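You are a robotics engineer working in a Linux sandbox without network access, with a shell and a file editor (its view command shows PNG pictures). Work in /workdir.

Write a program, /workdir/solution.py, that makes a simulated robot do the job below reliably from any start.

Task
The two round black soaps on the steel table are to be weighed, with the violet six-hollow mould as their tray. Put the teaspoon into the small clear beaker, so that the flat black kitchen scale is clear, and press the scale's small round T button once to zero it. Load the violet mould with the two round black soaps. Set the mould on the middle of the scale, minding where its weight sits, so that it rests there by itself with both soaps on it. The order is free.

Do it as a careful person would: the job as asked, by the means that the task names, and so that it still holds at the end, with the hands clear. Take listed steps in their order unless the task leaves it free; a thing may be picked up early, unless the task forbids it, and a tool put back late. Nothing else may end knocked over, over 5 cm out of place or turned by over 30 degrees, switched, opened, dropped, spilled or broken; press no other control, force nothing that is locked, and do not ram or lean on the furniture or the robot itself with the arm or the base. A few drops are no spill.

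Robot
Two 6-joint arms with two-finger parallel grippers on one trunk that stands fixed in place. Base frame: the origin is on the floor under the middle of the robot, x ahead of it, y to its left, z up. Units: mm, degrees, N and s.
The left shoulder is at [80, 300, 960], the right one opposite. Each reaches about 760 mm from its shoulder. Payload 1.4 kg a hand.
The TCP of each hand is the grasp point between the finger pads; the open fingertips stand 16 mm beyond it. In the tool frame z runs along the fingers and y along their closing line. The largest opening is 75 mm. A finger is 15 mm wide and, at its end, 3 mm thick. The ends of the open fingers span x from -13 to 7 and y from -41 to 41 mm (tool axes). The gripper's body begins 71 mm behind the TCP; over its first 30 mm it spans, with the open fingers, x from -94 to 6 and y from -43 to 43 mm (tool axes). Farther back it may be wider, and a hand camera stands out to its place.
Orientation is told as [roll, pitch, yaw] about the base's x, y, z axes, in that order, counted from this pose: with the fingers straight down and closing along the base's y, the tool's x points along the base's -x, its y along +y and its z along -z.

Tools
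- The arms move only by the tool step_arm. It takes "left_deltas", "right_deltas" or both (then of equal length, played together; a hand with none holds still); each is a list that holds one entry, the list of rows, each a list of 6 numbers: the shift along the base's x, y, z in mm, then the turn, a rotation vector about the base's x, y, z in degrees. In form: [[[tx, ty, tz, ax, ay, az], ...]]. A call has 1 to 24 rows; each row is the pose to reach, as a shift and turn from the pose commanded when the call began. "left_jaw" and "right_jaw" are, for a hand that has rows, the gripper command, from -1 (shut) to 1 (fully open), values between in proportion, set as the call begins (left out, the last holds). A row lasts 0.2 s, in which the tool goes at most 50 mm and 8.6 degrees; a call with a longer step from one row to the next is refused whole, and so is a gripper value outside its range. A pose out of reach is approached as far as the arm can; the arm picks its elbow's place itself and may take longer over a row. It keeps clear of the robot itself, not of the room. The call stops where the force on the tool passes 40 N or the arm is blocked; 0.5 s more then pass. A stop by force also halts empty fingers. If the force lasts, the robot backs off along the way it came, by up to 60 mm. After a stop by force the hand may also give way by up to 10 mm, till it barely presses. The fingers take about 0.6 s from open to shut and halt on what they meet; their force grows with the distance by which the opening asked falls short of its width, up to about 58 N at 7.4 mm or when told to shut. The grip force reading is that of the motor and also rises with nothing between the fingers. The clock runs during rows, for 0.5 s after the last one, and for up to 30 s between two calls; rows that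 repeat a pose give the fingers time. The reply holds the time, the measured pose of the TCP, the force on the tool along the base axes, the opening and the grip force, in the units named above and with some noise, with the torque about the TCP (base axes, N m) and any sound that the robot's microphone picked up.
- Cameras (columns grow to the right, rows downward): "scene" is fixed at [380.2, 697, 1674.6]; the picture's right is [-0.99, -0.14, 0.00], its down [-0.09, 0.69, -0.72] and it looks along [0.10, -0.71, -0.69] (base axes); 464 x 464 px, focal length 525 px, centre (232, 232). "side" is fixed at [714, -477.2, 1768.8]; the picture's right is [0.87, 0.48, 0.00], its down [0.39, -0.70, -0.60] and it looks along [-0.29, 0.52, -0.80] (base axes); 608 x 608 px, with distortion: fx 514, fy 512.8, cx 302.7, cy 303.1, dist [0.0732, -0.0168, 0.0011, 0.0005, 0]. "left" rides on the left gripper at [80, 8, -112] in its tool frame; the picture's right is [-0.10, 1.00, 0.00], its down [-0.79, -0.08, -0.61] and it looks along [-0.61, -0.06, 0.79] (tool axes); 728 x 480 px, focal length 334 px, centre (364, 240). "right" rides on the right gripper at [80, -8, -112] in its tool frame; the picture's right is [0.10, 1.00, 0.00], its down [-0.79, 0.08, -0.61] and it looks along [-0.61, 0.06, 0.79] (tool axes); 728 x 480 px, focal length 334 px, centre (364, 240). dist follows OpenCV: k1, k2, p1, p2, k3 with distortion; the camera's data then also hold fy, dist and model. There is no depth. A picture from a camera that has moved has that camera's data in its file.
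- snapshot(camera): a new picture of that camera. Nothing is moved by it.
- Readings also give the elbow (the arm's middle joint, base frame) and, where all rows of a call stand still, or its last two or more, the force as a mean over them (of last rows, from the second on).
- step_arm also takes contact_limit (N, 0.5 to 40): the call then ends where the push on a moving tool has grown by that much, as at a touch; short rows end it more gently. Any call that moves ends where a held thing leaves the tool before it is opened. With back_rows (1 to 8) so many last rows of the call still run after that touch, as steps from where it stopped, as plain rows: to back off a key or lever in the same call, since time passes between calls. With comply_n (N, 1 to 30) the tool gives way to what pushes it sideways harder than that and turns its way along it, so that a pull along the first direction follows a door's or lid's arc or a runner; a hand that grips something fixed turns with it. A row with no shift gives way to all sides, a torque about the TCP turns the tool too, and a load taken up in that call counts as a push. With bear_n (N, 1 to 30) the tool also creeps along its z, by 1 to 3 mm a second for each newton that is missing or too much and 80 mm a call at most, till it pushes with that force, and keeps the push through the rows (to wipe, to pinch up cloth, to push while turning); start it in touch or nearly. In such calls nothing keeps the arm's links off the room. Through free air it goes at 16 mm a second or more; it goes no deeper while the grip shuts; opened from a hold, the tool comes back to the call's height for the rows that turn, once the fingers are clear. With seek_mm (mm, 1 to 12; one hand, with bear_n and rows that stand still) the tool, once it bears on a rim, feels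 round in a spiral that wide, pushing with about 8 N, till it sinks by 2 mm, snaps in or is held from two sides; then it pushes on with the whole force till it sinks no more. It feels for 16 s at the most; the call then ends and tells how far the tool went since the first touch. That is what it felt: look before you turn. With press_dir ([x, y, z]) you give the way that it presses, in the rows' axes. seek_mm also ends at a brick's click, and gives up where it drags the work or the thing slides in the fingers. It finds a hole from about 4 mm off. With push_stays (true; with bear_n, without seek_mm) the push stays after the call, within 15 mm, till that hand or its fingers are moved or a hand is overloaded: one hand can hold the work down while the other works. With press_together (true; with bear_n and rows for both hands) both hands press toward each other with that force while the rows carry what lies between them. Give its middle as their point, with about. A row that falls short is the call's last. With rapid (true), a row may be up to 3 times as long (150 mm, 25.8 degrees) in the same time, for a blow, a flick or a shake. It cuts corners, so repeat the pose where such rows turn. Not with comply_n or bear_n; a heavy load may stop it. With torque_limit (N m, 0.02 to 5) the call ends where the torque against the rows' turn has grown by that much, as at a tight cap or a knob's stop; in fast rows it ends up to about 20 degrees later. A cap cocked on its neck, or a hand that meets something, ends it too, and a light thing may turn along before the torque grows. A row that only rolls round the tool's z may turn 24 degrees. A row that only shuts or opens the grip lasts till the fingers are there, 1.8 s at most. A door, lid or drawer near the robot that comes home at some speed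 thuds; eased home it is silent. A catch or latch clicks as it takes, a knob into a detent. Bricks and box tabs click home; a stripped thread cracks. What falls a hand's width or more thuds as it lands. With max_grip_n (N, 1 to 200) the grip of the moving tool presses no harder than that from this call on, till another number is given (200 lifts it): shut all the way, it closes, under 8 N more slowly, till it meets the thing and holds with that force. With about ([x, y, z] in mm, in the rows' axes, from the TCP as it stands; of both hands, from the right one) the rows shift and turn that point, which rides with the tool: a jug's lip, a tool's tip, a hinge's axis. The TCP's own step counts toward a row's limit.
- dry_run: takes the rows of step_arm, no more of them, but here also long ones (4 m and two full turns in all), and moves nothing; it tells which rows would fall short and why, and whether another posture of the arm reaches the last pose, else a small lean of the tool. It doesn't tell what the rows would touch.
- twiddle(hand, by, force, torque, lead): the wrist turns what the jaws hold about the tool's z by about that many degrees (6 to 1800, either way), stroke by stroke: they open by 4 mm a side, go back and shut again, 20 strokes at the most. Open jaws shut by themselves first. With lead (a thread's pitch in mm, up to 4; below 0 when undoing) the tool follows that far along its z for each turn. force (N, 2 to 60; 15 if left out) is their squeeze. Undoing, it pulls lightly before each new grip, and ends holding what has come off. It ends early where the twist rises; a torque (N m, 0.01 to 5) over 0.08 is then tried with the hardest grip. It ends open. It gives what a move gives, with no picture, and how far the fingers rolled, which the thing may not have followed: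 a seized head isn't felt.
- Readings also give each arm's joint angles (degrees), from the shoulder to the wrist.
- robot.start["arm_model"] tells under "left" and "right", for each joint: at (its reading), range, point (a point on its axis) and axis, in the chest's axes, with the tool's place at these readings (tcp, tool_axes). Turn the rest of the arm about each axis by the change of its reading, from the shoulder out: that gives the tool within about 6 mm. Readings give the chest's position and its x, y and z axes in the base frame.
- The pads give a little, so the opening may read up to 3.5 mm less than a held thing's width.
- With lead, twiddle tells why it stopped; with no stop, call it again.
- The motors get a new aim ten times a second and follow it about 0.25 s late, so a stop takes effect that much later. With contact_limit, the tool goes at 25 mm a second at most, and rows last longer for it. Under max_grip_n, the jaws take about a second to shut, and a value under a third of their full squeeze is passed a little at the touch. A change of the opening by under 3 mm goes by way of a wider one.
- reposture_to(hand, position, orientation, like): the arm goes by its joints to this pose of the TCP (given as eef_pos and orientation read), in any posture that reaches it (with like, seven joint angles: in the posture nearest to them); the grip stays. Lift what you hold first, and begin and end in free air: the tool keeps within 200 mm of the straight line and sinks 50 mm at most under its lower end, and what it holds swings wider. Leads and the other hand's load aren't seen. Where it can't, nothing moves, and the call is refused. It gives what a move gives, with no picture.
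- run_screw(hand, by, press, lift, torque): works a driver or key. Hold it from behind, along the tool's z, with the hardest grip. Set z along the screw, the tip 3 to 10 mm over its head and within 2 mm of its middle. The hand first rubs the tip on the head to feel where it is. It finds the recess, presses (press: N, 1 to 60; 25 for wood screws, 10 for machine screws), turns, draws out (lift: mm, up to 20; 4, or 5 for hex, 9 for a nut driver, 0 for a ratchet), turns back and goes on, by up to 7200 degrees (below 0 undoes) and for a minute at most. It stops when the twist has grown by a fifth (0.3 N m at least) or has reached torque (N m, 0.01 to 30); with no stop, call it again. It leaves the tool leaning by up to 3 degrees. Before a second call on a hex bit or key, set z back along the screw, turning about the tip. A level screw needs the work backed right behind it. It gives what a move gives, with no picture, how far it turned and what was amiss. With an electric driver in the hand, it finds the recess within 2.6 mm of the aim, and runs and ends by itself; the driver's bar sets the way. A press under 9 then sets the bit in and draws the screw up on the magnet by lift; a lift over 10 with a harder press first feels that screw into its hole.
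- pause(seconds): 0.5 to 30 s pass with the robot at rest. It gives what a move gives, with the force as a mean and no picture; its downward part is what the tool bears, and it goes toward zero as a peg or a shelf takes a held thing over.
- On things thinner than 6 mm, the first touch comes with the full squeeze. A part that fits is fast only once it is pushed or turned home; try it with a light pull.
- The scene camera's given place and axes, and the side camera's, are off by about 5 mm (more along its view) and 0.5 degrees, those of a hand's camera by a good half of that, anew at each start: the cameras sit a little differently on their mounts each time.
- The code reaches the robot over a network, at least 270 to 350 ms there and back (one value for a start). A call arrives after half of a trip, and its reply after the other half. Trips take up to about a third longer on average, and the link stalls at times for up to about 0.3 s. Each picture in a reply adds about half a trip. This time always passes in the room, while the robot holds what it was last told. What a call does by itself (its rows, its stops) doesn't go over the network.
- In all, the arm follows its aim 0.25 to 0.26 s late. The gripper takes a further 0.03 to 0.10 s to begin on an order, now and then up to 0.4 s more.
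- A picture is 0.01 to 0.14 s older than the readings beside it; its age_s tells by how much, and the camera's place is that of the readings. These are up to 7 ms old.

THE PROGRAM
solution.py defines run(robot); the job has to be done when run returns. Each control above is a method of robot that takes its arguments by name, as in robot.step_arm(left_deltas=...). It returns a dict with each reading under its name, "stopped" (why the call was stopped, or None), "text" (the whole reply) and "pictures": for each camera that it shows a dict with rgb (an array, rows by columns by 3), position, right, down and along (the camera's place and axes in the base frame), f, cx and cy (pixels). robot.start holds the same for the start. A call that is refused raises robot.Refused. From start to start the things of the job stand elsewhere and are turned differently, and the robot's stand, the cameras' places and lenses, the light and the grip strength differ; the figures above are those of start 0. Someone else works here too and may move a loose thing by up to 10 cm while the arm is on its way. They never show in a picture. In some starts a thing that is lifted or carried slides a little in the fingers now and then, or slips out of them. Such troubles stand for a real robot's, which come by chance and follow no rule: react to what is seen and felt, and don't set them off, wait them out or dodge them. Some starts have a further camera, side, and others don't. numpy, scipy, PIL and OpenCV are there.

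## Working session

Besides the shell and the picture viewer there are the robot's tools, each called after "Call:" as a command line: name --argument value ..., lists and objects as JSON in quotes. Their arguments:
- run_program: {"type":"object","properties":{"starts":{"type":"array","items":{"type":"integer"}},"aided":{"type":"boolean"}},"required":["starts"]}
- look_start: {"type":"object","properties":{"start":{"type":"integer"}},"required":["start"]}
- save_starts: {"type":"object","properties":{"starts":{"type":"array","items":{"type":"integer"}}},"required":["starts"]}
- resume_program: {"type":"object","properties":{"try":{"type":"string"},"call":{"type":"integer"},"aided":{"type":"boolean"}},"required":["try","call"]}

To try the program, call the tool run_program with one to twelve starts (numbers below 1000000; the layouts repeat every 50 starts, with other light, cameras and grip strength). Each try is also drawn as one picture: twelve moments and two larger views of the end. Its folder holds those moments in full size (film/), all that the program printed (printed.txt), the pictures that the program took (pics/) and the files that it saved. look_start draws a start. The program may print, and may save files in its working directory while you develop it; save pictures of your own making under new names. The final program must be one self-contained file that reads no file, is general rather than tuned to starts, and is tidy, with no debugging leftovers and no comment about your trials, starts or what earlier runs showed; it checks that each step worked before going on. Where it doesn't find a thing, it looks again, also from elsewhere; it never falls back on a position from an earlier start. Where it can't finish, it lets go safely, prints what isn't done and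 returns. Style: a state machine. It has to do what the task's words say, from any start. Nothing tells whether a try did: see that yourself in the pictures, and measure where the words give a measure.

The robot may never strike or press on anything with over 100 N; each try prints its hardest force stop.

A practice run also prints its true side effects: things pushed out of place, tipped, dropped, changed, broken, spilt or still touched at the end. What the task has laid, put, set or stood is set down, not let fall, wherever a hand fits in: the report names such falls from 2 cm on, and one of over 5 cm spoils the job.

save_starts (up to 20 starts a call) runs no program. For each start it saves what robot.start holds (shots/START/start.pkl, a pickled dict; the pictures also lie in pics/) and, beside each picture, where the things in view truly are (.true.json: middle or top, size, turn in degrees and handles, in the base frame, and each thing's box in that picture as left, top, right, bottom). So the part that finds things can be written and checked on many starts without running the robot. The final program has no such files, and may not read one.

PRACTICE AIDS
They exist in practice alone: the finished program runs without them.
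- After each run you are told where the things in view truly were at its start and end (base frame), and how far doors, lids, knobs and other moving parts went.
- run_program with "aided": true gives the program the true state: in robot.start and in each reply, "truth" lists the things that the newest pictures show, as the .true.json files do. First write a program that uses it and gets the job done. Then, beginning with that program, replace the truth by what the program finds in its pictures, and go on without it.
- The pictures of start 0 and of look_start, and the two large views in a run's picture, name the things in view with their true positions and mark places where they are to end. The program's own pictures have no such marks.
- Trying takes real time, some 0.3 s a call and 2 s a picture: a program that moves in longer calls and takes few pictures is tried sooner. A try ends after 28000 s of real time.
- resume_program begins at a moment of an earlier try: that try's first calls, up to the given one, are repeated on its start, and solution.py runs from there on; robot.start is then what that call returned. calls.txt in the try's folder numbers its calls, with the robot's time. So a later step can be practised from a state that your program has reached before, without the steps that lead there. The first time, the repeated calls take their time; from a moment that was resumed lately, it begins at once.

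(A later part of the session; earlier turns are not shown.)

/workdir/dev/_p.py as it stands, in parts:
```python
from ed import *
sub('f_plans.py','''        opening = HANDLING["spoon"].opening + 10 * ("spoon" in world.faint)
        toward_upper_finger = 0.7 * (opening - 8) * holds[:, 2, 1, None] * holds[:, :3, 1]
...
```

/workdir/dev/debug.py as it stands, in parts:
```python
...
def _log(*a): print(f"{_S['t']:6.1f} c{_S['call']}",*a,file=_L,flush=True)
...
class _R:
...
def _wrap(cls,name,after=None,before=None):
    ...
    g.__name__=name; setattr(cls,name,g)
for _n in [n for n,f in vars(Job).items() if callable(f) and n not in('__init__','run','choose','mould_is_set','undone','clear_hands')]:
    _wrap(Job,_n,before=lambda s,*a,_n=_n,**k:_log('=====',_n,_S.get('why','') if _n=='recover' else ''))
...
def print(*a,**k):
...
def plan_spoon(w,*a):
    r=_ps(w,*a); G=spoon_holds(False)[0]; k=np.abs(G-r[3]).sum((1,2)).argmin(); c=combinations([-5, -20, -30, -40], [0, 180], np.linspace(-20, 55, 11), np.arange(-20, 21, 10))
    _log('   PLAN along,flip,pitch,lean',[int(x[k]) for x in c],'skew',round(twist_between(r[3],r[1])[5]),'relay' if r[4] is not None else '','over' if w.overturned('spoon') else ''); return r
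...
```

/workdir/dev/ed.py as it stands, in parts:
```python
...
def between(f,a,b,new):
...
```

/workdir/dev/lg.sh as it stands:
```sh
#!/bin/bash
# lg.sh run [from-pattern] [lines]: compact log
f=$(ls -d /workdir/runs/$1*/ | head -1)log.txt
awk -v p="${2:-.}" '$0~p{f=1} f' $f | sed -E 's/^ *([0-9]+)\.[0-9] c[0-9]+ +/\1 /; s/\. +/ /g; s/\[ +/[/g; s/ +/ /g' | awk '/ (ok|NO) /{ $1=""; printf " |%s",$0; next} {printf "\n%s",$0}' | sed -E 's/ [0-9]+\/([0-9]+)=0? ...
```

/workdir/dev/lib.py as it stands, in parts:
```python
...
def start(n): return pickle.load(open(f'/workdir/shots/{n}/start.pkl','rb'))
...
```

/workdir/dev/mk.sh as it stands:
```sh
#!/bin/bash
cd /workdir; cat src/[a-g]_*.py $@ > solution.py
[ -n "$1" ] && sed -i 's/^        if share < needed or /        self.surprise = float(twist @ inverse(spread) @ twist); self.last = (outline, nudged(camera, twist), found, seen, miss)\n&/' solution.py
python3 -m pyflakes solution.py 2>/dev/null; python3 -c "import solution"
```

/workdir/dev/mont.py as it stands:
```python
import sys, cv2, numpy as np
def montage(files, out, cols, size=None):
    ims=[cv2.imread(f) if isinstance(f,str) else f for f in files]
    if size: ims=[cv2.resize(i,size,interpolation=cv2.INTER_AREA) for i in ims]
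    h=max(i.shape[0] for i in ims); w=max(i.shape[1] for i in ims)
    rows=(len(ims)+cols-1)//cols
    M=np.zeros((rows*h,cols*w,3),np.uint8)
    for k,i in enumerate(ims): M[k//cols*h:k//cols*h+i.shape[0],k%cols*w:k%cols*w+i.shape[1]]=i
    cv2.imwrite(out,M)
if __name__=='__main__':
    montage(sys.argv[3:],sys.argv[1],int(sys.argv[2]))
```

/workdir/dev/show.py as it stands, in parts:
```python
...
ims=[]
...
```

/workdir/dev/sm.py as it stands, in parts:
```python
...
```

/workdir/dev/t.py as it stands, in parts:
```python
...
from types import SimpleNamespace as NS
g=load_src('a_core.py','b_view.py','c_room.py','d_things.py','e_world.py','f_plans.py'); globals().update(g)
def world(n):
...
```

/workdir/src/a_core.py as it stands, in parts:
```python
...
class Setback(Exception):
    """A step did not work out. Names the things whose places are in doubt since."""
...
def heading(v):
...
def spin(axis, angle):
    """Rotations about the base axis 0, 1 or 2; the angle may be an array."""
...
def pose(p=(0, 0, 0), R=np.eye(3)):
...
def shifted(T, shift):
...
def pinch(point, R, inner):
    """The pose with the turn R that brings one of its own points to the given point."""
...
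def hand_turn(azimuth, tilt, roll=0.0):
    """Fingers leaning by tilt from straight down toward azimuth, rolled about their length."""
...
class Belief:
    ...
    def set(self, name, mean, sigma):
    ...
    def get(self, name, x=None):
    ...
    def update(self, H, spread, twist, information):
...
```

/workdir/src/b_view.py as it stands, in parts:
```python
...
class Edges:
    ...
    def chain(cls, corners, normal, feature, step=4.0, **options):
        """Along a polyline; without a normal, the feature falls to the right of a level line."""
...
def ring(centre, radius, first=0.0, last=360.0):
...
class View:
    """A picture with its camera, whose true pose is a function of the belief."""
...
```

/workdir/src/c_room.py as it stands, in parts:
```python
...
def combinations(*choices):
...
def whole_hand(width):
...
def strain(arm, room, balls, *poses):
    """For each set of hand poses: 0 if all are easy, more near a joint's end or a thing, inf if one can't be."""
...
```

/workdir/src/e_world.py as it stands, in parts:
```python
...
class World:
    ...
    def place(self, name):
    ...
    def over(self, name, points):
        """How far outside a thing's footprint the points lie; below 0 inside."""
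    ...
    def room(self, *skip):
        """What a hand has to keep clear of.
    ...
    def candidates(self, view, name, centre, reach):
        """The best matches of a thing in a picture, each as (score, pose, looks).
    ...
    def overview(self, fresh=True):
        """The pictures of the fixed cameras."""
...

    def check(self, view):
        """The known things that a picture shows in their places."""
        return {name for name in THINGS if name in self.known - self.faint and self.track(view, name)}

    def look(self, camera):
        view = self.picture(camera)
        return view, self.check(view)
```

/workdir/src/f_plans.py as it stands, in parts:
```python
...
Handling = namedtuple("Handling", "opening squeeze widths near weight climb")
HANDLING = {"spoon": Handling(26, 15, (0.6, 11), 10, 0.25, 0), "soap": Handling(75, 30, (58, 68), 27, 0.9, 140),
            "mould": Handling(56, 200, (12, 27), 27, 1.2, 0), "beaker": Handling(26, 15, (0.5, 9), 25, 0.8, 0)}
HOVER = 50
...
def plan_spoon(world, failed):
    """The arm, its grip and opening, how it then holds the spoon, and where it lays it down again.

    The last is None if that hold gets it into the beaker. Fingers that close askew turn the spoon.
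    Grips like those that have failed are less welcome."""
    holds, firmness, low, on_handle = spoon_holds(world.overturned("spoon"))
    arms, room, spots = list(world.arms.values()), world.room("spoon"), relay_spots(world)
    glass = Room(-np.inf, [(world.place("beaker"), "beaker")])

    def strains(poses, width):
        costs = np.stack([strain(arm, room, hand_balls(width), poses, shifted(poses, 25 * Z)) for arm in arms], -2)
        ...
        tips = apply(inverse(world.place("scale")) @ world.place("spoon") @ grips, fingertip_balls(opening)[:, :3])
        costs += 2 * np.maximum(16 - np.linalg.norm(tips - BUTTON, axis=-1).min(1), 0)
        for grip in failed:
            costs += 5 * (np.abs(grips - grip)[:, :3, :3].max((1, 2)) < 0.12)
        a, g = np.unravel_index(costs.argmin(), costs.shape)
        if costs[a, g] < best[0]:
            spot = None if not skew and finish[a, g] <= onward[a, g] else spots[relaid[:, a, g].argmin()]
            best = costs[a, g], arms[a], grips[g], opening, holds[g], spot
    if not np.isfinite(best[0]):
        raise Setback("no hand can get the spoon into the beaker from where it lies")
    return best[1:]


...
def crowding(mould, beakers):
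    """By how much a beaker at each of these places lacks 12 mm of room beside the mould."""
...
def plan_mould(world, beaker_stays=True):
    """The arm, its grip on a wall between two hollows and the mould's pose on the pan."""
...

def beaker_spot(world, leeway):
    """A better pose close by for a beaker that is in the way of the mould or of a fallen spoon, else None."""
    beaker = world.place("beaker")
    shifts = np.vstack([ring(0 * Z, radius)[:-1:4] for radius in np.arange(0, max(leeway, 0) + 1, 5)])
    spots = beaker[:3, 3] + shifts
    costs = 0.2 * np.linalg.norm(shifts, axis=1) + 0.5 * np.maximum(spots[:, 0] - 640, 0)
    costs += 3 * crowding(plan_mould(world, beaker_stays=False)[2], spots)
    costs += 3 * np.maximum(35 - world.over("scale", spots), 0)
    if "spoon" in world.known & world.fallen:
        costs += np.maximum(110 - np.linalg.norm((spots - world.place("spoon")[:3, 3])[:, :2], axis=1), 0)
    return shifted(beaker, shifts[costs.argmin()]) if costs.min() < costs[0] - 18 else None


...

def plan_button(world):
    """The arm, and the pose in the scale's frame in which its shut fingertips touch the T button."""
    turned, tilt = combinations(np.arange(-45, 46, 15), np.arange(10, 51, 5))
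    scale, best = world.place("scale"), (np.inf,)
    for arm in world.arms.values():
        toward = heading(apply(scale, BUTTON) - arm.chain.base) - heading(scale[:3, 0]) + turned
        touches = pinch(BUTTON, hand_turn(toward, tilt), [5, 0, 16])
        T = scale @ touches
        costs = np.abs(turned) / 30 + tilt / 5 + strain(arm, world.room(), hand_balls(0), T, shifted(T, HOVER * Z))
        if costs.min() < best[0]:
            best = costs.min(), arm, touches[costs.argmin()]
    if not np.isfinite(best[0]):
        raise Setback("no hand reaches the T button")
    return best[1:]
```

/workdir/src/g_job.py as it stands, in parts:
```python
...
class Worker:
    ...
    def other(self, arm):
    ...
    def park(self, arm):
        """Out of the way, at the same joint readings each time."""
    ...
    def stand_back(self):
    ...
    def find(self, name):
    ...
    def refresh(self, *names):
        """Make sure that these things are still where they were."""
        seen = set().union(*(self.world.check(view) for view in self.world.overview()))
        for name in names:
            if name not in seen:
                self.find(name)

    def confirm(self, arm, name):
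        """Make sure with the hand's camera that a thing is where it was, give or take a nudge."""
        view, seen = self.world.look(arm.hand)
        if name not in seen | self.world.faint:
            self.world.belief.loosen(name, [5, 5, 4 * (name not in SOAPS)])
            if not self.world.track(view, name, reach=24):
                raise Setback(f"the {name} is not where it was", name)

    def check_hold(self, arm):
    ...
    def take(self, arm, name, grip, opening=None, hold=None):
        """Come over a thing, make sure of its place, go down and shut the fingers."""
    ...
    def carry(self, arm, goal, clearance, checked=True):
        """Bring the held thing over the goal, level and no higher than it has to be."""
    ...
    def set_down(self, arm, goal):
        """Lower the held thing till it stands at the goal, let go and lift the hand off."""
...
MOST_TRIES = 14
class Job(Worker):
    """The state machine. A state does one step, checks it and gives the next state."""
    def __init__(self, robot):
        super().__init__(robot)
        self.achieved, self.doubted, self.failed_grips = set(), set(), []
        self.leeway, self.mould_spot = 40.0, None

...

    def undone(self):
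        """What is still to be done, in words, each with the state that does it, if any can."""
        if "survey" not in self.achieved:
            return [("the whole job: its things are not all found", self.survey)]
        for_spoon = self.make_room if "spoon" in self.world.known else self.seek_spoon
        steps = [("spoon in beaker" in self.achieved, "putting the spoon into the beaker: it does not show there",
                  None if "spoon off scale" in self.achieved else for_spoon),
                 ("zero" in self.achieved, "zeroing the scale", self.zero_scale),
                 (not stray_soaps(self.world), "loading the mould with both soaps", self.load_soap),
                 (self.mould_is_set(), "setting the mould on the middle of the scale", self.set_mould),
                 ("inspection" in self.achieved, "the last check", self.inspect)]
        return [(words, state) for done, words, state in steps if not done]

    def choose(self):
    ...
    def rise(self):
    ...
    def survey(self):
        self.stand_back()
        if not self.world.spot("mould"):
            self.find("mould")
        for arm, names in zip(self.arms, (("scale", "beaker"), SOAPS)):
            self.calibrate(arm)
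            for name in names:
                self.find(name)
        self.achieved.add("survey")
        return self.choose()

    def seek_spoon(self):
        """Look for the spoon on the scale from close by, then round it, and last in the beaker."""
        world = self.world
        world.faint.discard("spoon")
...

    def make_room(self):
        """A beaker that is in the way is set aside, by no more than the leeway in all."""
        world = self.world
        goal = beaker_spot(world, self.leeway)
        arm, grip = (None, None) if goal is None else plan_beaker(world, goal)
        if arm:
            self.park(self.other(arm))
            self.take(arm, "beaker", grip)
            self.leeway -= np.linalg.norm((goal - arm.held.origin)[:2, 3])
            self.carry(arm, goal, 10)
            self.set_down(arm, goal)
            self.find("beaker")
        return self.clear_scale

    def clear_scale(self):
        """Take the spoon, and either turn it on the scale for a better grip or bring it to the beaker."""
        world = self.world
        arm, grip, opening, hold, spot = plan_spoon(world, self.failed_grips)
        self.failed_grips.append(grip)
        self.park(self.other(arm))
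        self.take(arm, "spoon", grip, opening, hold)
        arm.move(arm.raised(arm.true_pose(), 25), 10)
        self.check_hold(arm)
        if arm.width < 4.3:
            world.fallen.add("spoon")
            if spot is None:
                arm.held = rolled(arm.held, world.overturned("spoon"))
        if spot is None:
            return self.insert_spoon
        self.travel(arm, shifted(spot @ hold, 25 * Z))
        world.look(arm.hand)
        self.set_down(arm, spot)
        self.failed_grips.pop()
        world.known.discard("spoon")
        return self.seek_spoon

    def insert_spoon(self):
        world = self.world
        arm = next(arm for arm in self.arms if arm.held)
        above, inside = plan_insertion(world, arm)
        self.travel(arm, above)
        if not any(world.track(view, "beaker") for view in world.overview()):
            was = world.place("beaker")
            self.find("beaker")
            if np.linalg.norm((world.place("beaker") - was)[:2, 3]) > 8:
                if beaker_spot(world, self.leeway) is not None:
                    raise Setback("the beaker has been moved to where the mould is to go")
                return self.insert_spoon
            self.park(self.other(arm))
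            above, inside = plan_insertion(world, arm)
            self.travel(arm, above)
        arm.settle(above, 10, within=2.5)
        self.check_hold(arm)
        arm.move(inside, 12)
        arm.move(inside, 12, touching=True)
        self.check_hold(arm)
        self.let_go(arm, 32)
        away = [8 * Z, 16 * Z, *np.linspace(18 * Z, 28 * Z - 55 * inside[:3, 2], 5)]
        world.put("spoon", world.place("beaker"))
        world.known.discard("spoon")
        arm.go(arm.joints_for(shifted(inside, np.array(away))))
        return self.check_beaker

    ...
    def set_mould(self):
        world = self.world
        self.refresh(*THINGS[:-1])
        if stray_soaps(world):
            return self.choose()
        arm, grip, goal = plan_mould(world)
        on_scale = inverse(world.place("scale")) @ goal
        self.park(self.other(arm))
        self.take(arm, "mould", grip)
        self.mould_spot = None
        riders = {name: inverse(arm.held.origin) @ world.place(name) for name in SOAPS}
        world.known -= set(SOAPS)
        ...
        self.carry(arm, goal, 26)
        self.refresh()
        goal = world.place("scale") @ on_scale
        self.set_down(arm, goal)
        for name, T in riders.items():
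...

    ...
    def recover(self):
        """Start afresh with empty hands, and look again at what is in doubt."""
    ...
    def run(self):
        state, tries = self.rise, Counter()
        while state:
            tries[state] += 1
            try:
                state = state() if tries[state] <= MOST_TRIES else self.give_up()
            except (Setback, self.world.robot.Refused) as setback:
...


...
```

View /workdir/dev/m.png

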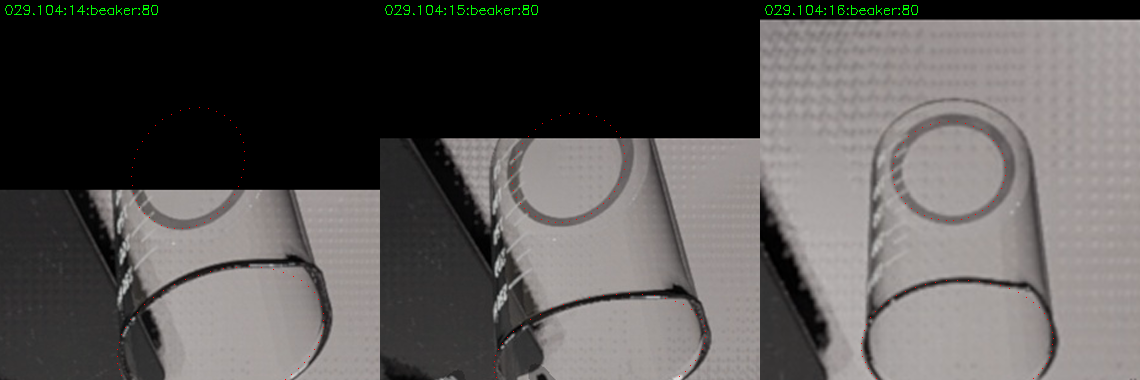

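```bash
cd /workdir/dev; ./p <<'E'
between('f_plans.py','def beaker_spot(','def plan_button(','''def beaker_spot(world, home):
    """A better pose, near its home, for a beaker that is in the way of the mould or of a fallen spoon, else None."""
    beaker = world.place("beaker")
    shifts = np.vstack([0 * Z] + [ring(home - beaker[:3, 3], radius)[:-1:4] * [1, 1, 0] for radius in range(0, 39, 4)])
    spots = beaker[:3, 3] + shifts
    costs = 0.2 * np.linalg.norm(shifts, axis=1) + 0.5 * np.maximum(spots[:, 0] - max(home[0], 640), 0)
    costs += 3 * crowding(plan_mould(world, beaker_stays=False)[2], spots)
    costs += 3 * np.maximum(45 - world.over("scale", spots), 0)
    if "spoon" in world.known & world.fallen:
        costs += np.maximum(110 - np.linalg.norm((spots - world.place("spoon")[:3, 3])[:, :2], axis=1), 0)
    return shifted(beaker, shifts[costs.argmin()]) if costs.min() < costs[0] - 18 else None


def plan_beaker(world, home):
    """For a beaker that is in the way and can be moved: the arm, its grip on the rim and the beaker's new pose."""
    side, turned, tilt = combinations([-1, 1], np.arange(-60, 61, 10), np.arange(10, 61, 5))
    frame, goal, best = world.place("beaker"), beaker_spot(world, home), (np.inf,)
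    for arm in world.arms.values() if goal is not None else ():
        toward = heading(frame[:3, 3] - arm.chain.base) - heading(frame[:3, 0]) + turned
        grips = pinch(spin(2, toward) @ Y * 33.5 * side[:, None] + 84 * Z, hand_turn(toward, tilt), [-2, 0, 8])
        costs = np.abs(turned) / 30 + tilt / 8 + strain(
            arm, world.room("beaker"), whole_hand(26), frame @ grips, shifted(frame @ grips, 20 * Z), goal @ grips)
        if costs.min() < best[0]:
            best = costs.min(), arm, grips[costs.argmin()], goal
    return best[1:]


''')
sub('f_plans.py','''    if not np.isfinite(best[0]):
        raise Setback("no hand can get the spoon into the beaker from where it lies")
''','','''    """The arm, its grip and opening, how it then holds the spoon, and where it lays it down again.
''','''    """If it can be taken: the arm, its grip and opening, how it then holds the spoon, and where it lays it down.
''','"beaker": Handling(26, 15, (0.5, 9), 25, 0.8, 0)','"beaker": Handling(26, 15, (0.5, 12), 25, 0.8, 20)')
sub('e_world.py','''    def check(self, view):''','''    def first_place(self, name):
        """Where the pictures of the start show a thing, which someone may have moved since."""
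        here = self.place(name)[:3, 3]
        views = [View(camera, self.robot.start["pictures"][camera], self.belief) for camera in self.fixed]
        matches = [self.candidates(view, name, here, (110, 110))[0] for view in views]
        score, T, kind = max(matches, key=lambda match: match[0])
        return T[:3, 3] if score > kind.score else here

    def check(self, view):''')
between('g_job.py','    def make_room(self):','        self.failed_grips.append(grip)','''    def make_room(self):
        """Set the beaker out of the way, no farther from its first place than it has to be."""
        arm, grip, goal = plan_beaker(self.world, self.beaker_home)
        self.park(self.other(arm))
        self.take(arm, "beaker", grip)
        self.carry(arm, goal, 10)
        self.set_down(arm, goal)
        self.find("beaker")
        return self.choose()

    def clear_scale(self):
        """Take the spoon, and either turn it on the scale for a better grip or bring it to the beaker."""
        world = self.world
        if plan_beaker(world, self.beaker_home):
            return self.make_room
        plan = plan_spoon(world, self.failed_grips)
        if not plan:
            if world.over("scale", world.place("spoon")[:3, 3]) > 70:
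                self.achieved.add("spoon off scale")
            raise Setback("no hand can get the spoon into the beaker from where it lies")
        arm, grip, opening, hold, spot = plan
''')
sub('g_job.py','self.leeway, self.mould_spot = 40.0, None','self.beaker_home = self.mould_spot = None',
'self.make_room if "spoon"','self.clear_scale if "spoon"',
'''        self.achieved.add("survey")
''','''        self.beaker_home = self.world.first_place("beaker")
        self.achieved.add("survey")
''','''                if beaker_spot(world, self.leeway) is not None:
                    raise Setback("the beaker has been moved to where the mould is to go")
''','','''            return self.choose()
        arm, grip, goal = plan_mould(world)
''','''            return self.choose()
        if plan_beaker(world, self.beaker_home):
            return self.make_room
        arm, grip, goal = plan_mould(world)
''')
E
sed -i 's/^    r=_ps(w,\*a); G=/    r=_ps(w,*a)\n    if not r: return r\n    G=/' debug.py
cat >> debug.py <<'E'
_wrap(World,'first_place',lambda w,r,n:_log('   HOME',r,w.place(n)[:2,3]))
E
./lg.sh 029_start49 'set_mould' 40 | cut -c1-200; python3 trace.py '029_start49' mould 0
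```

```text
built

295 ===== set_mould 
295 pic 50 scene
295 pic 51 side | ok mould n210 .96 s1 [4.2 -0.4] 0 | ok scale n170 .98 s1 [3.6 1.2] 0 | ok soap 1 n52 .71 s1 [5.6 -0.9] | ok soap 2 n53 .83 s0 [5.2 -2.2] | ok beaker n105 .79 s0 [2.3 -0.3] | ok mould
295 -- take right mould
300 r 7r [480 -220 975.] tilt 50 miss [1.7 -0.4 0.1] 0.2 w 56.2 F 2 mg 14 
300 pic 52 right | ok mould n193 .75 s4 [4.3 -0.2] 0 | NO scale n34 .32 s0 [3.5 1.1] 0 | ok soap 1 n51 .59 s0 [5.7 -0.8] | ok soap 2 n48 .69 s1 [5.3 -2.1]
302 r 2r [477 -221 948.] tilt 49 miss [-0.8 -0.6 -3.5] 0.7 w 56.2 F 2 mg 22 
303 r 1r [478 -220 948.] tilt 50 miss [0.2 0.1 -3.6] 0.3 w 56.2 F 3 mg 23 
305 r 1r [477 -220 949.] tilt 50 miss [-1 0.6 -2.1] 0.4 w 56.2 F 2 mg 23 
305 pic 53 right | ok mould n177 .76 s0 [4.3 -0.3] 0 | NO scale n29 .38 s0 [3.5 1.1] 0 | NO soap 1 n43 .44 s0 [5.7 -0.8] | ok soap 2 n27 .93 s0 [5.3 -2.1]
307 r 1r [479 -220 953.] tilt 50 miss [1.5 0.3 1.8] 0.4 w 56.2 F 2 mg 22 
308 r 1r [478 -220 952.] tilt 50 miss [0.3 0.6 0.6] 0.1 w 56.2 F 2 mg 22 
310 r 4r [478 -220 925.] tilt 50 miss [0.3 0.1 0.4] 0.2 w 56.2 F 2 mg 21 
311 r 1r [478 -220 924.] tilt 50 miss [0.1 -0.3 -0.1] 0.1 w 56.2 F 2 mg 21 T
314 r jaw 0 -> 19.4
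314 -- carry right
316 r 6r [488 -218 981.] tilt 53 miss [8.5 2.8 13 ] 3.3 w 0.2 F 3 mg 21 [-0.1 0.7 0.3 2.3 -0.1 -0.2] [-0.2 0.1 -0.1 0.4 -0.3 -0.3]
316 ===== recover the mould is not held well (0.2 mm)
318 r jaw 56 -> 55.8
321 r 8r [285 -343 1061.] tilt 13 miss [-6.4 -0.1 -6.1] 1.9 w 74.8 F 2 mg 4 
321 pic 54 scene
321 pic 55 side | ok mould n311 .84 s4 [3.5 0.8] 0 | ok scale n170 .97 s1 [3.8 1.2] 0 | ok beaker n105 .80 s0 [2.7 -0 ] | ok mould n311 .84 s0 [3.9 0.8] 0 | ok scale n133 1.00 s0 [3.8 1.3] 0 | NO beak
321 -- find mould
325 r 7r [453 -204 1060.] tilt 20 miss [-1.3 -1.7 -0.7] 0.6 w 74.8 F 7 mg 3 
325 pic 56 right | ok mould n277 .76 s1 [3.8 1 ] 0 | ok scale n100 .96 s1 [3.8 1.3] 0 | NO beaker n94 .35 s0 [2.7 0 ]
325 -- find scale
328 r 6r [291 -345 1068.] tilt 15 miss [-0.6 -2.1 0.7] 0.2 w 74.8 F 4 mg 4 
332 l 11r [489 91 1036.] tilt 29 miss [-0.1 -1.3 -3.4] 0.6 w 75.0 F 13 mg 4 
332 pic 57 left | ok mould n280 .70 s3 [3.6 0.8] 0 | ok scale n133 .82 s7 [3.7 1.1] 0 | ok beaker n76 .55 s0 [2.7 0 ]
332 -- find soap 1
336 l 12r [288 336 1069.] tilt 11 miss [0.5 1.3 3 ] 0.6 w 75.0 F 2 mg 4 
338 r 6r [453 -234 1082.] tilt 25 miss [0.2 2.2 1.2] 0.6 w 74.8 F 5 mg 4 
338 pic 58 right | ok mould n282 .76 s1 [3.7 1 ] 0 | ok scale n118 .86 s1 [3.7 1.1] 0 | NO beaker n74 .23 s0 [2.7 0.1]
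338 cand soap 1 [(0.79, [534.0, -217.0, 930.0]), (0.78, [526.0, -145.0, 930.0]), (0.14, [481.0, -235.0, 930.0])] | ok soap 1 n56 .75 s0 [3.8 -0.3]
338 -- find soap 2
341 r 2r [456 -166 1082.] tilt 25 miss [1.9 2.8 1.4] 0.4 w 74.8 F 5 mg 6 
341 pic 59 right | ok mould n220 .75 s0 [3.6 1 ] 0 | ok scale n112 .94 s1 [3.6 1.1] 0 | ok soap 1 n56 .77 s0 [4 -0.3] | NO beaker n105 .37 s0 [2.6 0.1]
341 cand soap 2 [(0.8, [526.0, -143.0, 930.0]), (0.2, [620.0, -22.0, 918.0]), (0.13, [473.0, -68.0, 930.0])] | ok soap 2 n56 .71 s0 [2.4 -0.8]
341 ===== set_mould 
029_start49 [(1, [520, -180, 915], 0.0), (54, [518, -186, 915], 2.0), (64, [583, 47, 957], 10.0), (66, [586, 51, 933], 10.0)]
```

```bash
cd /workdir; cat > dev/exp_beaker.py <<'E'

def run(robot):
    global beaker_spot
    j=Job(_R(robot)); w=j.world; rng=np.random.default_rng(int(abs(robot.start['left_eef_pos'][0]*10))); out=open('res.txt','w'); normal=beaker_spot
    def moves(n):
        global beaker_spot
        for k in range(n):
            goal=shifted(w.place('beaker'),(j.beaker_home+spin(2,rng.uniform(0,180))@X*rng.uniform(10,30)-w.place('beaker')[:3,3])*[1,1,0])
            beaker_spot=lambda *a: goal
            try:
                p=plan_beaker(w,j.beaker_home); T=w.place('beaker')@p[1]
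                j.make_room(); e=w.place('beaker')[:2,3]-goal[:2,3]
            except Setback as s:
                e=s; j.doubted.update(s.doubted); j.recover()
            j.stand_back(); w.overview(); t=_S['truth']
            print(f'x {T[0,3]:.0f} tilt {np.degrees(np.arccos(-T[2,2])):.0f} off',e,[(x.get('centre'),x.get('yaw'),x.get('tilt')) for x in t.get('beaker',[])+t.get('teaspoon',[])],file=out,flush=True)
        beaker_spot=normal
    try:
        j.rise(); j.survey(); moves(2); state=j.choose()
        for k in range(20):
            if state==j.zero_scale: break
            try: state=state()
            except Setback as s: j.doubted.update(s.doubted); state=j.recover
        moves(5)
    except Exception: print(traceback.format_exc()[-700:])
E
dev/mk.sh dev/debug.py dev/exp_beaker.py
```

```text
(no output)
```

Call:
run_program --starts '[26,32,9,12]' --aided true

```text
start 26: the program ran to its end; ended at 335 s after 192 calls; force stops 0; side effects: none; picture: runs/032_start26/film.png
truly, at the start (base frame, mm): teaspoon middle [673.0, 32.0, 925.0], turned 46.0 degrees; lab beaker middle [676.0, 227.0, 947.0], turned 130.0 degrees; kitchen scale tare button middle [534.0, -5.0, 919.0], slid to -0.0 (shut 0.0, open 2.0); round charcoal soap middle [530.0, -380.0, 912.0], turned -90.0 degrees; left violet soap mould middle [570.0, -180.0, 915.0], turned 0.0 degrees; round charcoal soap middle [650.0, -380.0, 912.0], turned -90.0 degrees; kitchen scale pan top [638.0, 50.0, 918.0], turned -90.0 degrees; kitchen scale middle [620.0, 50.0, 909.0], turned -90.0 degrees; splash goggles middle [816.0, 441.0, 919.0], turned -87.0 degrees
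truly, at the end (base frame, mm): teaspoon middle [696.0, 236.0, 971.0], turned -149.0 degrees; lab beaker middle [676.0, 227.0, 947.0], turned 129.0 degrees; kitchen scale tare button middle [534.0, -5.0, 919.0], slid to -0.0 (shut 0.0, open 2.0); round charcoal soap middle [530.0, -380.0, 912.0], turned -90.0 degrees; left violet soap mould middle [570.0, -180.0, 915.0], turned 0.0 degrees; round charcoal soap middle [650.0, -380.0, 912.0], turned -90.0 degrees; kitchen scale pan top [638.0, 50.0, 918.0], turned -90.0 degrees
truly, parts that move: kitchen scale tare button slides from 0 (shut) to 2 (open) mm: -0 at the start, -0 to -0 on the way, -0 at the end; blender's run key slides from 0 (shut) to 2 (open) mm: -0 at the start, -0 to -0 on the way, -0 at the end; induction plate heat dial turns from 210 (shut) to 0 (open) degrees: 210 at the start, 210 to 210 on the way, 210 at the end

start 32: the program ran to its end; ended at 282 s after 162 calls; force stops 0; side effects: none; picture: runs/032_start32/film.png
truly, at the start (base frame, mm): teaspoon middle [585.0, 182.0, 925.0], turned -155.0 degrees; lab beaker middle [646.0, 381.0, 947.0], turned -68.0 degrees; kitchen scale tare button middle [534.0, 95.0, 919.0], slid to -0.0 (shut 0.0, open 2.0); round charcoal soap middle [530.0, -280.0, 912.0], turned -90.0 degrees; left violet soap mould middle [570.0, -80.0, 915.0], turned 0.0 degrees; round charcoal soap middle [650.0, -280.0, 912.0], turned -90.0 degrees; kitchen scale pan top [638.0, 150.0, 918.0], turned -90.0 degrees; kitchen scale middle [620.0, 150.0, 909.0], turned -90.0 degrees
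truly, at the end (base frame, mm): teaspoon middle [686.0, 432.0, 971.0], turned 124.0 degrees; lab beaker middle [670.0, 448.0, 947.0], turned -69.0 degrees; kitchen scale tare button middle [534.0, 95.0, 919.0], slid to -0.0 (shut 0.0, open 2.0); round charcoal soap middle [530.0, -280.0, 912.0], turned -90.0 degrees; left violet soap mould middle [570.0, -80.0, 915.0], turned 0.0 degrees; round charcoal soap middle [650.0, -280.0, 912.0], turned -90.0 degrees; kitchen scale pan top [638.0, 150.0, 918.0], turned -90.0 degrees; kitchen scale middle [620.0, 150.0, 909.0], turned -90.0 degrees
truly, parts that move: kitchen scale tare button slides from 0 (shut) to 2 (open) mm: -0 at the start, -0 to -0 on the way, -0 at the end; induction plate heat dial turns from 210 (shut) to 0 (open) degrees: 210 at the start, 210 to 210 on the way, 210 at the end

start 9: the program ran to its end; ended at 299 s after 193 calls; force stops 0; side effects: none; picture: runs/032_start9/film.png
truly, at the start (base frame, mm): teaspoon middle [502.0, 131.0, 925.0], turned -158.0 degrees; lab beaker middle [584.0, 333.0, 947.0], turned -51.0 degrees; kitchen scale tare button middle [434.0, 45.0, 919.0], slid to -0.0 (shut 0.0, open 2.0); round charcoal soap middle [430.0, -330.0, 912.0], turned -90.0 degrees; left violet soap mould middle [470.0, -130.0, 915.0], turned 0.0 degrees; round charcoal soap middle [550.0, -330.0, 912.0], turned -90.0 degrees; kitchen scale pan top [538.0, 100.0, 918.0], turned -90.0 degrees; kitchen scale middle [520.0, 100.0, 909.0], turned -90.0 degrees; splash goggles middle [716.0, 491.0, 919.0], turned -87.0 degrees
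truly, at the end (base frame, mm): teaspoon middle [577.0, 340.0, 964.0], turned -126.0 degrees; lab beaker middle [570.0, 335.0, 947.0], turned -36.0 degrees; kitchen scale tare button middle [434.0, 45.0, 919.0], slid to -0.0 (shut 0.0, open 2.0); round charcoal soap middle [430.0, -330.0, 912.0], turned -90.0 degrees; left violet soap mould middle [470.0, -130.0, 915.0], turned 0.0 degrees; round charcoal soap middle [550.0, -330.0, 912.0], turned -90.0 degrees; kitchen scale pan top [538.0, 100.0, 918.0], turned -90.0 degrees; kitchen scale middle [520.0, 100.0, 909.0], turned -90.0 degrees
truly, parts that move: kitchen scale tare button slides from 0 (shut) to 2 (open) mm: -0 at the start, -0 to -0 on the way, -0 at the end; induction plate heat dial turns from 210 (shut) to 0 (open) degrees: 210 at the start, 210 to 210 on the way, 210 at the end

start 12: the program ran to its end; ended at 417 s after 256 calls; force stops 0; side effects: none; picture: runs/032_start12/film.png
truly, at the start (base frame, mm): teaspoon middle [517.0, 135.0, 925.0], turned -96.0 degrees; lab beaker middle [553.0, 381.0, 947.0], turned 151.0 degrees; kitchen scale tare button middle [484.0, 45.0, 919.0], slid to -0.0 (shut 0.0, open 2.0); round charcoal soap middle [480.0, -330.0, 912.0], turned -90.0 degrees; left violet soap mould middle [520.0, -130.0, 915.0], turned 0.0 degrees; round charcoal soap middle [600.0, -330.0, 912.0], turned -90.0 degrees; kitchen scale pan top [588.0, 100.0, 918.0], turned -90.0 degrees; kitchen scale middle [570.0, 100.0, 909.0], turned -90.0 degrees
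truly, at the end (base frame, mm): teaspoon middle [580.0, 386.0, 964.0], turned -145.0 degrees; lab beaker middle [575.0, 381.0, 947.0], turned 152.0 degrees; kitchen scale tare button middle [484.0, 45.0, 919.0], slid to -0.0 (shut 0.0, open 2.0); round charcoal soap middle [480.0, -330.0, 912.0], turned -90.0 degrees; left violet soap mould middle [520.0, -130.0, 915.0], turned 0.0 degrees; round charcoal soap middle [600.0, -330.0, 912.0], turned -90.0 degrees; kitchen scale pan top [588.0, 100.0, 918.0], turned -90.0 degrees; kitchen scale middle [570.0, 100.0, 909.0], turned -90.0 degrees
truly, parts that move: kitchen scale tare button slides from 0 (shut) to 2 (open) mm: -0 at the start, -0 to -0 on the way, -0 at the end
```

```bash
cd /workdir; for d in runs/032_start*; do echo $d; grep HOME $d/log.txt; cat $d/res.txt | sed 's/\.0//g'; done; python3 dev/sm.py 032 2>&1 | cut -c1-300
```

```text
runs/032_start12
  33.8 c23    HOME [543.6 380.  900. ] [545.1 381.5]
x 546 tilt 25 off [ 0.3 -0.8] [([542, 398, 947], 145, 0), ([517, 135, 925], -96, 0)]
x 536 tilt 25 off [ 1.7 -0.9] [([549, 391, 947], 147, 0), ([517, 135, 925], -96, 0)]
x 541 tilt 25 off [0.3 1. ] [([548, 402, 947], 146, 0), ([554, 407, 964], -148, 60)]
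x 542 tilt 25 off [ 0.2 -0.9] [([557, 386, 947], 147, 0), ([563, 391, 964], -148, 60)]
x 549 tilt 30 off [-1.3  0.9] [([578, 388, 947], 152, 0), ([582, 395, 964], -139, 60)]
x 570 tilt 30 off [-0.7 -0.6] [([552, 388, 947], 154, 0), ([557, 394, 964], -143, 60)]
x 538 tilt 25 off [1.7 2. ] [([575, 381, 947], 152, 0), ([580, 386, 964], -145, 60)]
runs/032_start26
  35.2 c23    HOME [672.2 225.9 900. ] [673.7 228.9]
x 663 tilt 50 off the beaker is not where it was [([676, 227, 947], 130, 0), ([673, 32, 925], 46, 0)]
x 663 tilt 50 off the beaker is not where it was [([676, 227, 947], 130, 0), ([673, 32, 925], 46, 0)]
x 663 tilt 50 off the beaker is not where it was [([676, 227, 947], 129, 0), ([696, 236, 971], -149, 75)]
x 664 tilt 50 off the beaker is not where it was [([676, 227, 947], 129, 0), ([696, 236, 971], -149, 75)]
x 664 tilt 50 off the beaker is not where it was [([676, 227, 947], 129, 0), ([696, 236, 971], -149, 75)]
x 664 tilt 50 off the beaker is not where it was [([676, 227, 947], 129, 0), ([696, 236, 971], -149, 75)]
x 664 tilt 50 off the beaker is not where it was [([676, 227, 947], 129, 0), ([696, 236, 971], -149, 75)]
runs/032_start32
  35.7 c23    HOME [645.6 383.7 900. ] [647.1 383.7]
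x 644 tilt 50 off the beaker is not where it was [([669, 448, 947], -69, 0), ([585, 182, 925], -155, 0)]
x 672 tilt 55 off the beaker is not where it was [([669, 448, 947], -69, 0), ([585, 182, 925], -155, 0)]
x 670 tilt 55 off the beaker is not where it was [([670, 448, 947], -69, 0), ([686, 432, 971], 124, 105)]
x 670 tilt 55 off the beaker is not where it was [([670, 448, 947], -69, 0), ([686, 432, 971], 124, 105)]
x 670 tilt 55 off the beaker is not where it was [([670, 448, 947], -69, 0), ([686, 432, 971], 124, 105)]
x 670 tilt 55 off the beaker is not where it was [([670, 448, 947], -69, 0), ([686, 432, 971], 124, 105)]
x 670 tilt 55 off the beaker is not where it was [([670, 448, 947], -69, 0), ([686, 432, 971], 124, 105)]
runs/032_start9
  33.6 c23    HOME [585.6 333.6 900. ] [588.6 333.6]
x 584 tilt 35 off [ 2.6 -1.5] [([598, 344, 947], -50, 0), ([502, 131, 925], -158, 0)]
x 592 tilt 35 off the beaker is not where it was [([606, 396, 947], -50, 0), ([502, 131, 925], -158, 0)]
x 609 tilt 40 off [ 1.2 -1.8] [([603, 331, 947], -51, 0), ([611, 335, 964], -139, 60)]
x 601 tilt 40 off [ 0.5 -2.3] [([579, 349, 947], -43, 0), ([585, 354, 964], -131, 60)]
x 579 tilt 35 off [-1.9 -1. ] [([561, 336, 947], -38, 0), ([566, 342, 964], -125, 60)]
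x 561 tilt 30 off [0.6 0.5] [([580, 357, 947], -38, 0), ([587, 362, 964], -127, 60)]
x 581 tilt 35 off [-2.1  0.6] [([570, 335, 947], -36, 0), ([577, 340, 964], -126, 60)]
9 297.6 s: l5.4 <> P[-30,180,17,10] l6.8 l5.6 l6.1 l4.9 l4.3 l5.4
12 416.4 s: l3.6 l3.5 P[-20,180,-20,0] l6.6 stopped in row 14 (left hand): the held thing left <> P[-20,180,2,10] l6.2 l4.2 l3.6 l5.0 l5.3 l5.4
26 333.4 s: <> <> P[-20,0,47,-20]skew-30relay l1.9 P[-20,180,40,10]relay l4.5 P[-20,180,-20,-10] l6.5 <> <> <> <> <>
32 280.3 s: <> <> P[-5,0,10,20]skew30relay l2.7 P[-20,180,-20,20] l2.2 <> <> <> <> <>
```

```bash
cd /workdir/dev; ./lg.sh 032_start26 'make_room' 9 | cut -c1-200;  ./lg.sh 032_start32 'make_room' 19 | cut -c1-200 | tail -9; python3 show.py 3 380 032.26:13:beaker:110 032.26:14:beaker:110 032.32:14:beaker:110
```

```text
35 ===== make_room 
38 r 5r [287 -334 1068.] tilt 13 miss [-0.1 1.6 2 ] 0.1 w 75.2 F 2 mg 4 
38 -- take left beaker
41 l 12r [663 197 1033.] tilt 49 miss [1 0.3 -5.2] 0.7 w 26.4 F 6 mg 5 
41 pic 13 left | ok scale n40 .72 s2 [-1.1 0.8] 1 | ok beaker n62 .48 s1 [-1.4 2.3]
43 l 1r [667 198 1008.] tilt 50 miss [3.5 1.4 -5.2] 0.3 w 26.4 F 13 mg 9 
44 l 1r [663 198 1013.] tilt 50 miss [-0.2 1.2 0.4] 0.4 w 26.4 F 8 mg 9 
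44 pic 14 left | ok scale n40 .72 s0 [-1 0.7] 1 | NO beaker n66 .33 s0 [-1.4 2.3] | NO beaker n66 .38 s0 [-1.4 2.3]
48 pic 15 scene
48 pic 16 side | ok mould n311 1.00 s0 [-3.8 4.8] -0 | ok scale n132 .58 s2 [-1.8 4.9] 0 | ok soap 1 n52 .81 s1 [-3.8 4.4] | ok soap 2 n52 .83 s0 [-3.7 5.3] | NO beaker n105 .16 s3 [-22.3 -65.8] | ok 
48 -- find beaker
52 l 8r [541 369 1072.] tilt 35 miss [-0.9 1.2 1.8] 0.3 w 75.0 F 8 mg 6 
52 pic 17 left | ok scale n41 .90 s2 [-1.9 4.5] 0 | NO beaker n105 .07 s1 [-21.9 -65.9]
52 cand beaker [(0.57, [672.0, 449.0, 900.0]), (0.11, [736.0, 383.0, 900.0]), (0.08, [604.0, 448.0, 900.0])] | ok beaker n95 .80 s0 [2.6 1.8]
56 l 8r [285 345 1064.] tilt 13 miss [0.3 -0.7 -1.5] 0.6 w 75.0 F 3 mg 4 
56 pic 18 scene
56 pic 19 side
```

View /workdir/dev/m.png

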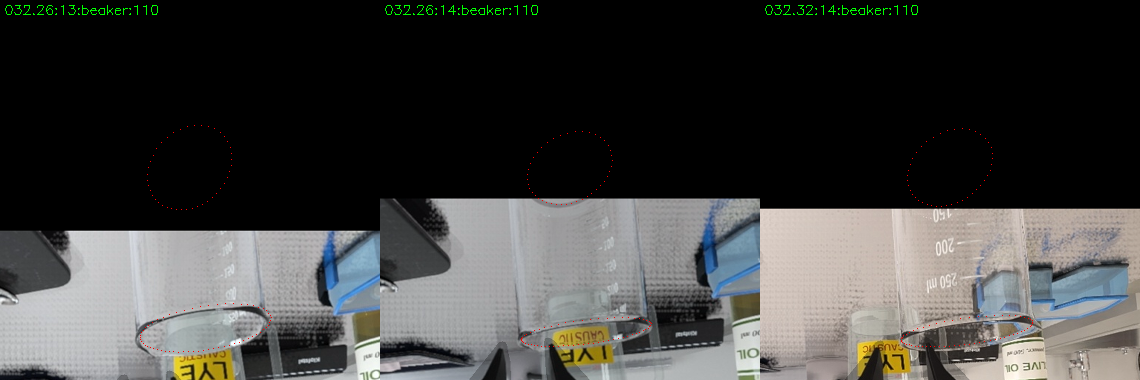

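```bash
cd /workdir/dev; ./p <<'E'
sub('e_world.py','''    def look(self, camera):''','''    def check_overview(self):
        return set().union(*(self.check(view) for view in self.overview()))

    def look(self, camera):''')
sub('g_job.py','seen = set().union(*(self.world.check(view) for view in self.world.overview()))','seen = self.world.check_overview()',
'''        """Make sure with the hand's camera that a thing is where it was, give or take a nudge."""
        view, seen = self.world.look(arm.hand)
''','''        """Make sure with the hand's camera that a thing is where it was, give or take a nudge.

        From beside its rim the clear beaker hardly shows, so the fixed cameras help."""
        view, seen = self.world.look(arm.hand)
        if name == "beaker" and name not in seen:
            seen = self.world.check_overview()
''','''        self.refresh()
        goal =''','''        world.check_overview()
        goal =''','''        self.refresh()
        doubted''','''        self.world.check_overview()
        doubted''',
'''        if plan_beaker(world, self.beaker_home):
            return self.make_room
        plan =''','''        if self.beaker_in_the_way():
            return self.make_room
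        plan =''','''        if plan_beaker(world, self.beaker_home):
            return self.make_room
''','''        if self.beaker_in_the_way():
            return self.make_room
''','''    def undone(self):''','''    def beaker_in_the_way(self):
        return self.tries[self.make_room] < 5 and plan_beaker(self.world, self.beaker_home)

    def undone(self):''','''        self.beaker_home = self.mould_spot = None
''','''        self.tries, self.beaker_home, self.mould_spot = Counter(), None, None
''','''        state, tries = self.rise, Counter()
        while state:
            tries[state] += 1
            try:
                state = state() if tries[state] <= MOST_TRIES''','''        state = self.rise
        while state:
            self.tries[state] += 1
            try:
                state = state() if self.tries[state] <= MOST_TRIES''')
E
sed -i "s/'mould_is_set','undone'/'mould_is_set','beaker_in_the_way','undone'/" debug.py; sed -i 's/moves(5)/moves(3)/' exp_beaker.py; cd ..; dev/mk.sh dev/debug.py dev/exp_beaker.py
```

```text
built
```

Call:
run_program --starts '[26,23]' --aided true

```text
start 26: the program ran to its end; ended at 341 s after 211 calls; force stops 0; side effects: none; picture: runs/033_start26/film.png
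truly, at the start (base frame, mm): teaspoon middle [673.0, 32.0, 925.0], turned 46.0 degrees; lab beaker middle [676.0, 227.0, 947.0], turned 130.0 degrees; kitchen scale tare button middle [534.0, -5.0, 919.0], slid to -0.0 (shut 0.0, open 2.0); round charcoal soap middle [530.0, -380.0, 912.0], turned -90.0 degrees; left violet soap mould middle [570.0, -180.0, 915.0], turned 0.0 degrees; round charcoal soap middle [650.0, -380.0, 912.0], turned -90.0 degrees; kitchen scale pan top [638.0, 50.0, 918.0], turned -90.0 degrees; kitchen scale middle [620.0, 50.0, 909.0], turned -90.0 degrees; splash goggles middle [816.0, 441.0, 919.0], turned -87.0 degrees
truly, at the end (base frame, mm): teaspoon middle [658.0, 234.0, 964.0], turned -146.0 degrees; lab beaker middle [653.0, 229.0, 947.0], turned 158.0 degrees; kitchen scale tare button middle [534.0, -5.0, 919.0], slid to -0.0 (shut 0.0, open 2.0); round charcoal soap middle [530.0, -380.0, 912.0], turned -90.0 degrees; left violet soap mould middle [570.0, -180.0, 915.0], turned 0.0 degrees; round charcoal soap middle [650.0, -380.0, 912.0], turned -90.0 degrees; kitchen scale pan top [638.0, 50.0, 918.0], turned -90.0 degrees
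truly, parts that move: kitchen scale tare button slides from 0 (shut) to 2 (open) mm: -0 at the start, -0 to -0 on the way, -0 at the end; blender's run key slides from 0 (shut) to 2 (open) mm: -0 at the start, -0 to -0 on the way, -0 at the end; induction plate heat dial turns from 210 (shut) to 0 (open) degrees: 210 at the start, 210 to 210 on the way, 210 at the end

start 23: the program ran to its end; ended at 402 s after 227 calls; force stops 0; side effects: none; picture: runs/033_start23/film.png
truly, at the start (base frame, mm): teaspoon middle [673.0, 145.0, 925.0], turned -138.0 degrees; lab beaker middle [688.0, 333.0, 947.0], turned 43.0 degrees; kitchen scale tare button middle [534.0, 95.0, 919.0], slid to -0.0 (shut 0.0, open 2.0); round charcoal soap middle [530.0, -280.0, 912.0], turned -90.0 degrees; left violet soap mould middle [570.0, -80.0, 915.0], turned 0.0 degrees; round charcoal soap middle [650.0, -280.0, 912.0], turned -90.0 degrees; kitchen scale pan top [638.0, 150.0, 918.0], turned -90.0 degrees; kitchen scale middle [620.0, 150.0, 909.0], turned -90.0 degrees
truly, at the end (base frame, mm): teaspoon middle [690.0, 339.0, 964.0], turned 176.0 degrees; lab beaker middle [681.0, 336.0, 947.0], turned 33.0 degrees; kitchen scale tare button middle [534.0, 95.0, 919.0], slid to -0.0 (shut 0.0, open 2.0); round charcoal soap middle [530.0, -280.0, 912.0], turned -90.0 degrees; left violet soap mould middle [570.0, -80.0, 915.0], turned 0.0 degrees; round charcoal soap middle [650.0, -280.0, 912.0], turned -90.0 degrees; kitchen scale pan top [638.0, 150.0, 918.0], turned -90.0 degrees; kitchen scale middle [620.0, 150.0, 909.0], turned -90.0 degrees
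truly, parts that move: kitchen scale tare button slides from 0 (shut) to 2 (open) mm: -0 at the start, -0 to -0 on the way, -0 at the end; induction plate heat dial turns from 210 (shut) to 0 (open) degrees: 210 at the start, 210 to 210 on the way, 210 at the end
```

```bash
cd /workdir; for d in runs/033_start*; do echo $d; grep HOME $d/log.txt; cat $d/res.txt | sed 's/\.0//g'; done; python3 dev/sm.py 033 2>&1 | cut -c1-400
```

```text
runs/033_start23
  37.2 c23    HOME [686.5 330.7 900. ] [689.5 333.7]
x 684 tilt 55 off [-0.4 -1.4] [([702, 334, 947], 49, 0), ([673, 145, 925], -138, 0)]
x 698 tilt 55 off [-1.9  1.2] [([696, 342, 947], 43, 0), ([673, 145, 925], -138, 0)]
x 695 tilt 55 off [6.3 0.7] [([702, 346, 947], 49, 0), ([708, 353, 964], -130, 60)]
x 697 tilt 55 off [-1.6 -0.5] [([709, 340, 947], 49, 0), ([715, 349, 964], -134, 60)]
x 700 tilt 55 off [2.7 1.5] [([681, 336, 947], 33, 0), ([690, 339, 964], 176, 62)]
runs/033_start26
  36.1 c23    HOME [672.5 226.3 900. ] [674.  229.3]
x 663 tilt 50 off [-0.1  0.8] [([661, 226, 947], 134, 0), ([673, 32, 925], 46, 0)]
x 648 tilt 50 off [-3.1 -2.5] [([681, 235, 947], 144, 0), ([673, 32, 925], 46, 0)]
x 670 tilt 50 off [-2.5 -2.1] [([688, 230, 947], 155, 0), ([693, 235, 964], -148, 60)]
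x 672 tilt 50 off [-7.  -0.2] [([674, 230, 947], 160, 0), ([679, 235, 964], -144, 60)]
x 665 tilt 50 off [-1.4 -0.3] [([653, 229, 947], 158, 0), ([658, 234, 964], -146, 60)]
23 400.5 s: l6.0 l6.0 P[-5,180,47,10]skew-30relay l5.5 stopped in row 4 (left hand): the held thing left  <> P[-5,180,47,10]skew-15relay l2.4 P[-30,180,17,20] l6.9 l6.0 l6.2 l8.2
26 340.1 s: l6.3 l9.4 P[-5,0,47,-20]skew-30relay l2.0 P[-20,180,-20,-10] l6.2 l8.3 l9.2 l7.0
```

```bash
cd /workdir; grep -L side runs/02[79]_start*/log.txt | wc -l; python3 - <<'E'
import pickle,glob
print(sum('side' in pickle.load(open(f,'rb'))['pictures'] for f in glob.glob('shots/*/start.pkl')))
E
cat > dev/noside.py <<'E'

_ri=_R.__init__
def _init(s,r):
    _ri(s,r); s.start=dict(r.start); s.start['pictures']={k:v for k,v in r.start['pictures'].items() if k!='side'}
_R.__init__=_init
E
dev/mk.sh dev/debug.py dev/noside.py
```

```text
0
49
```

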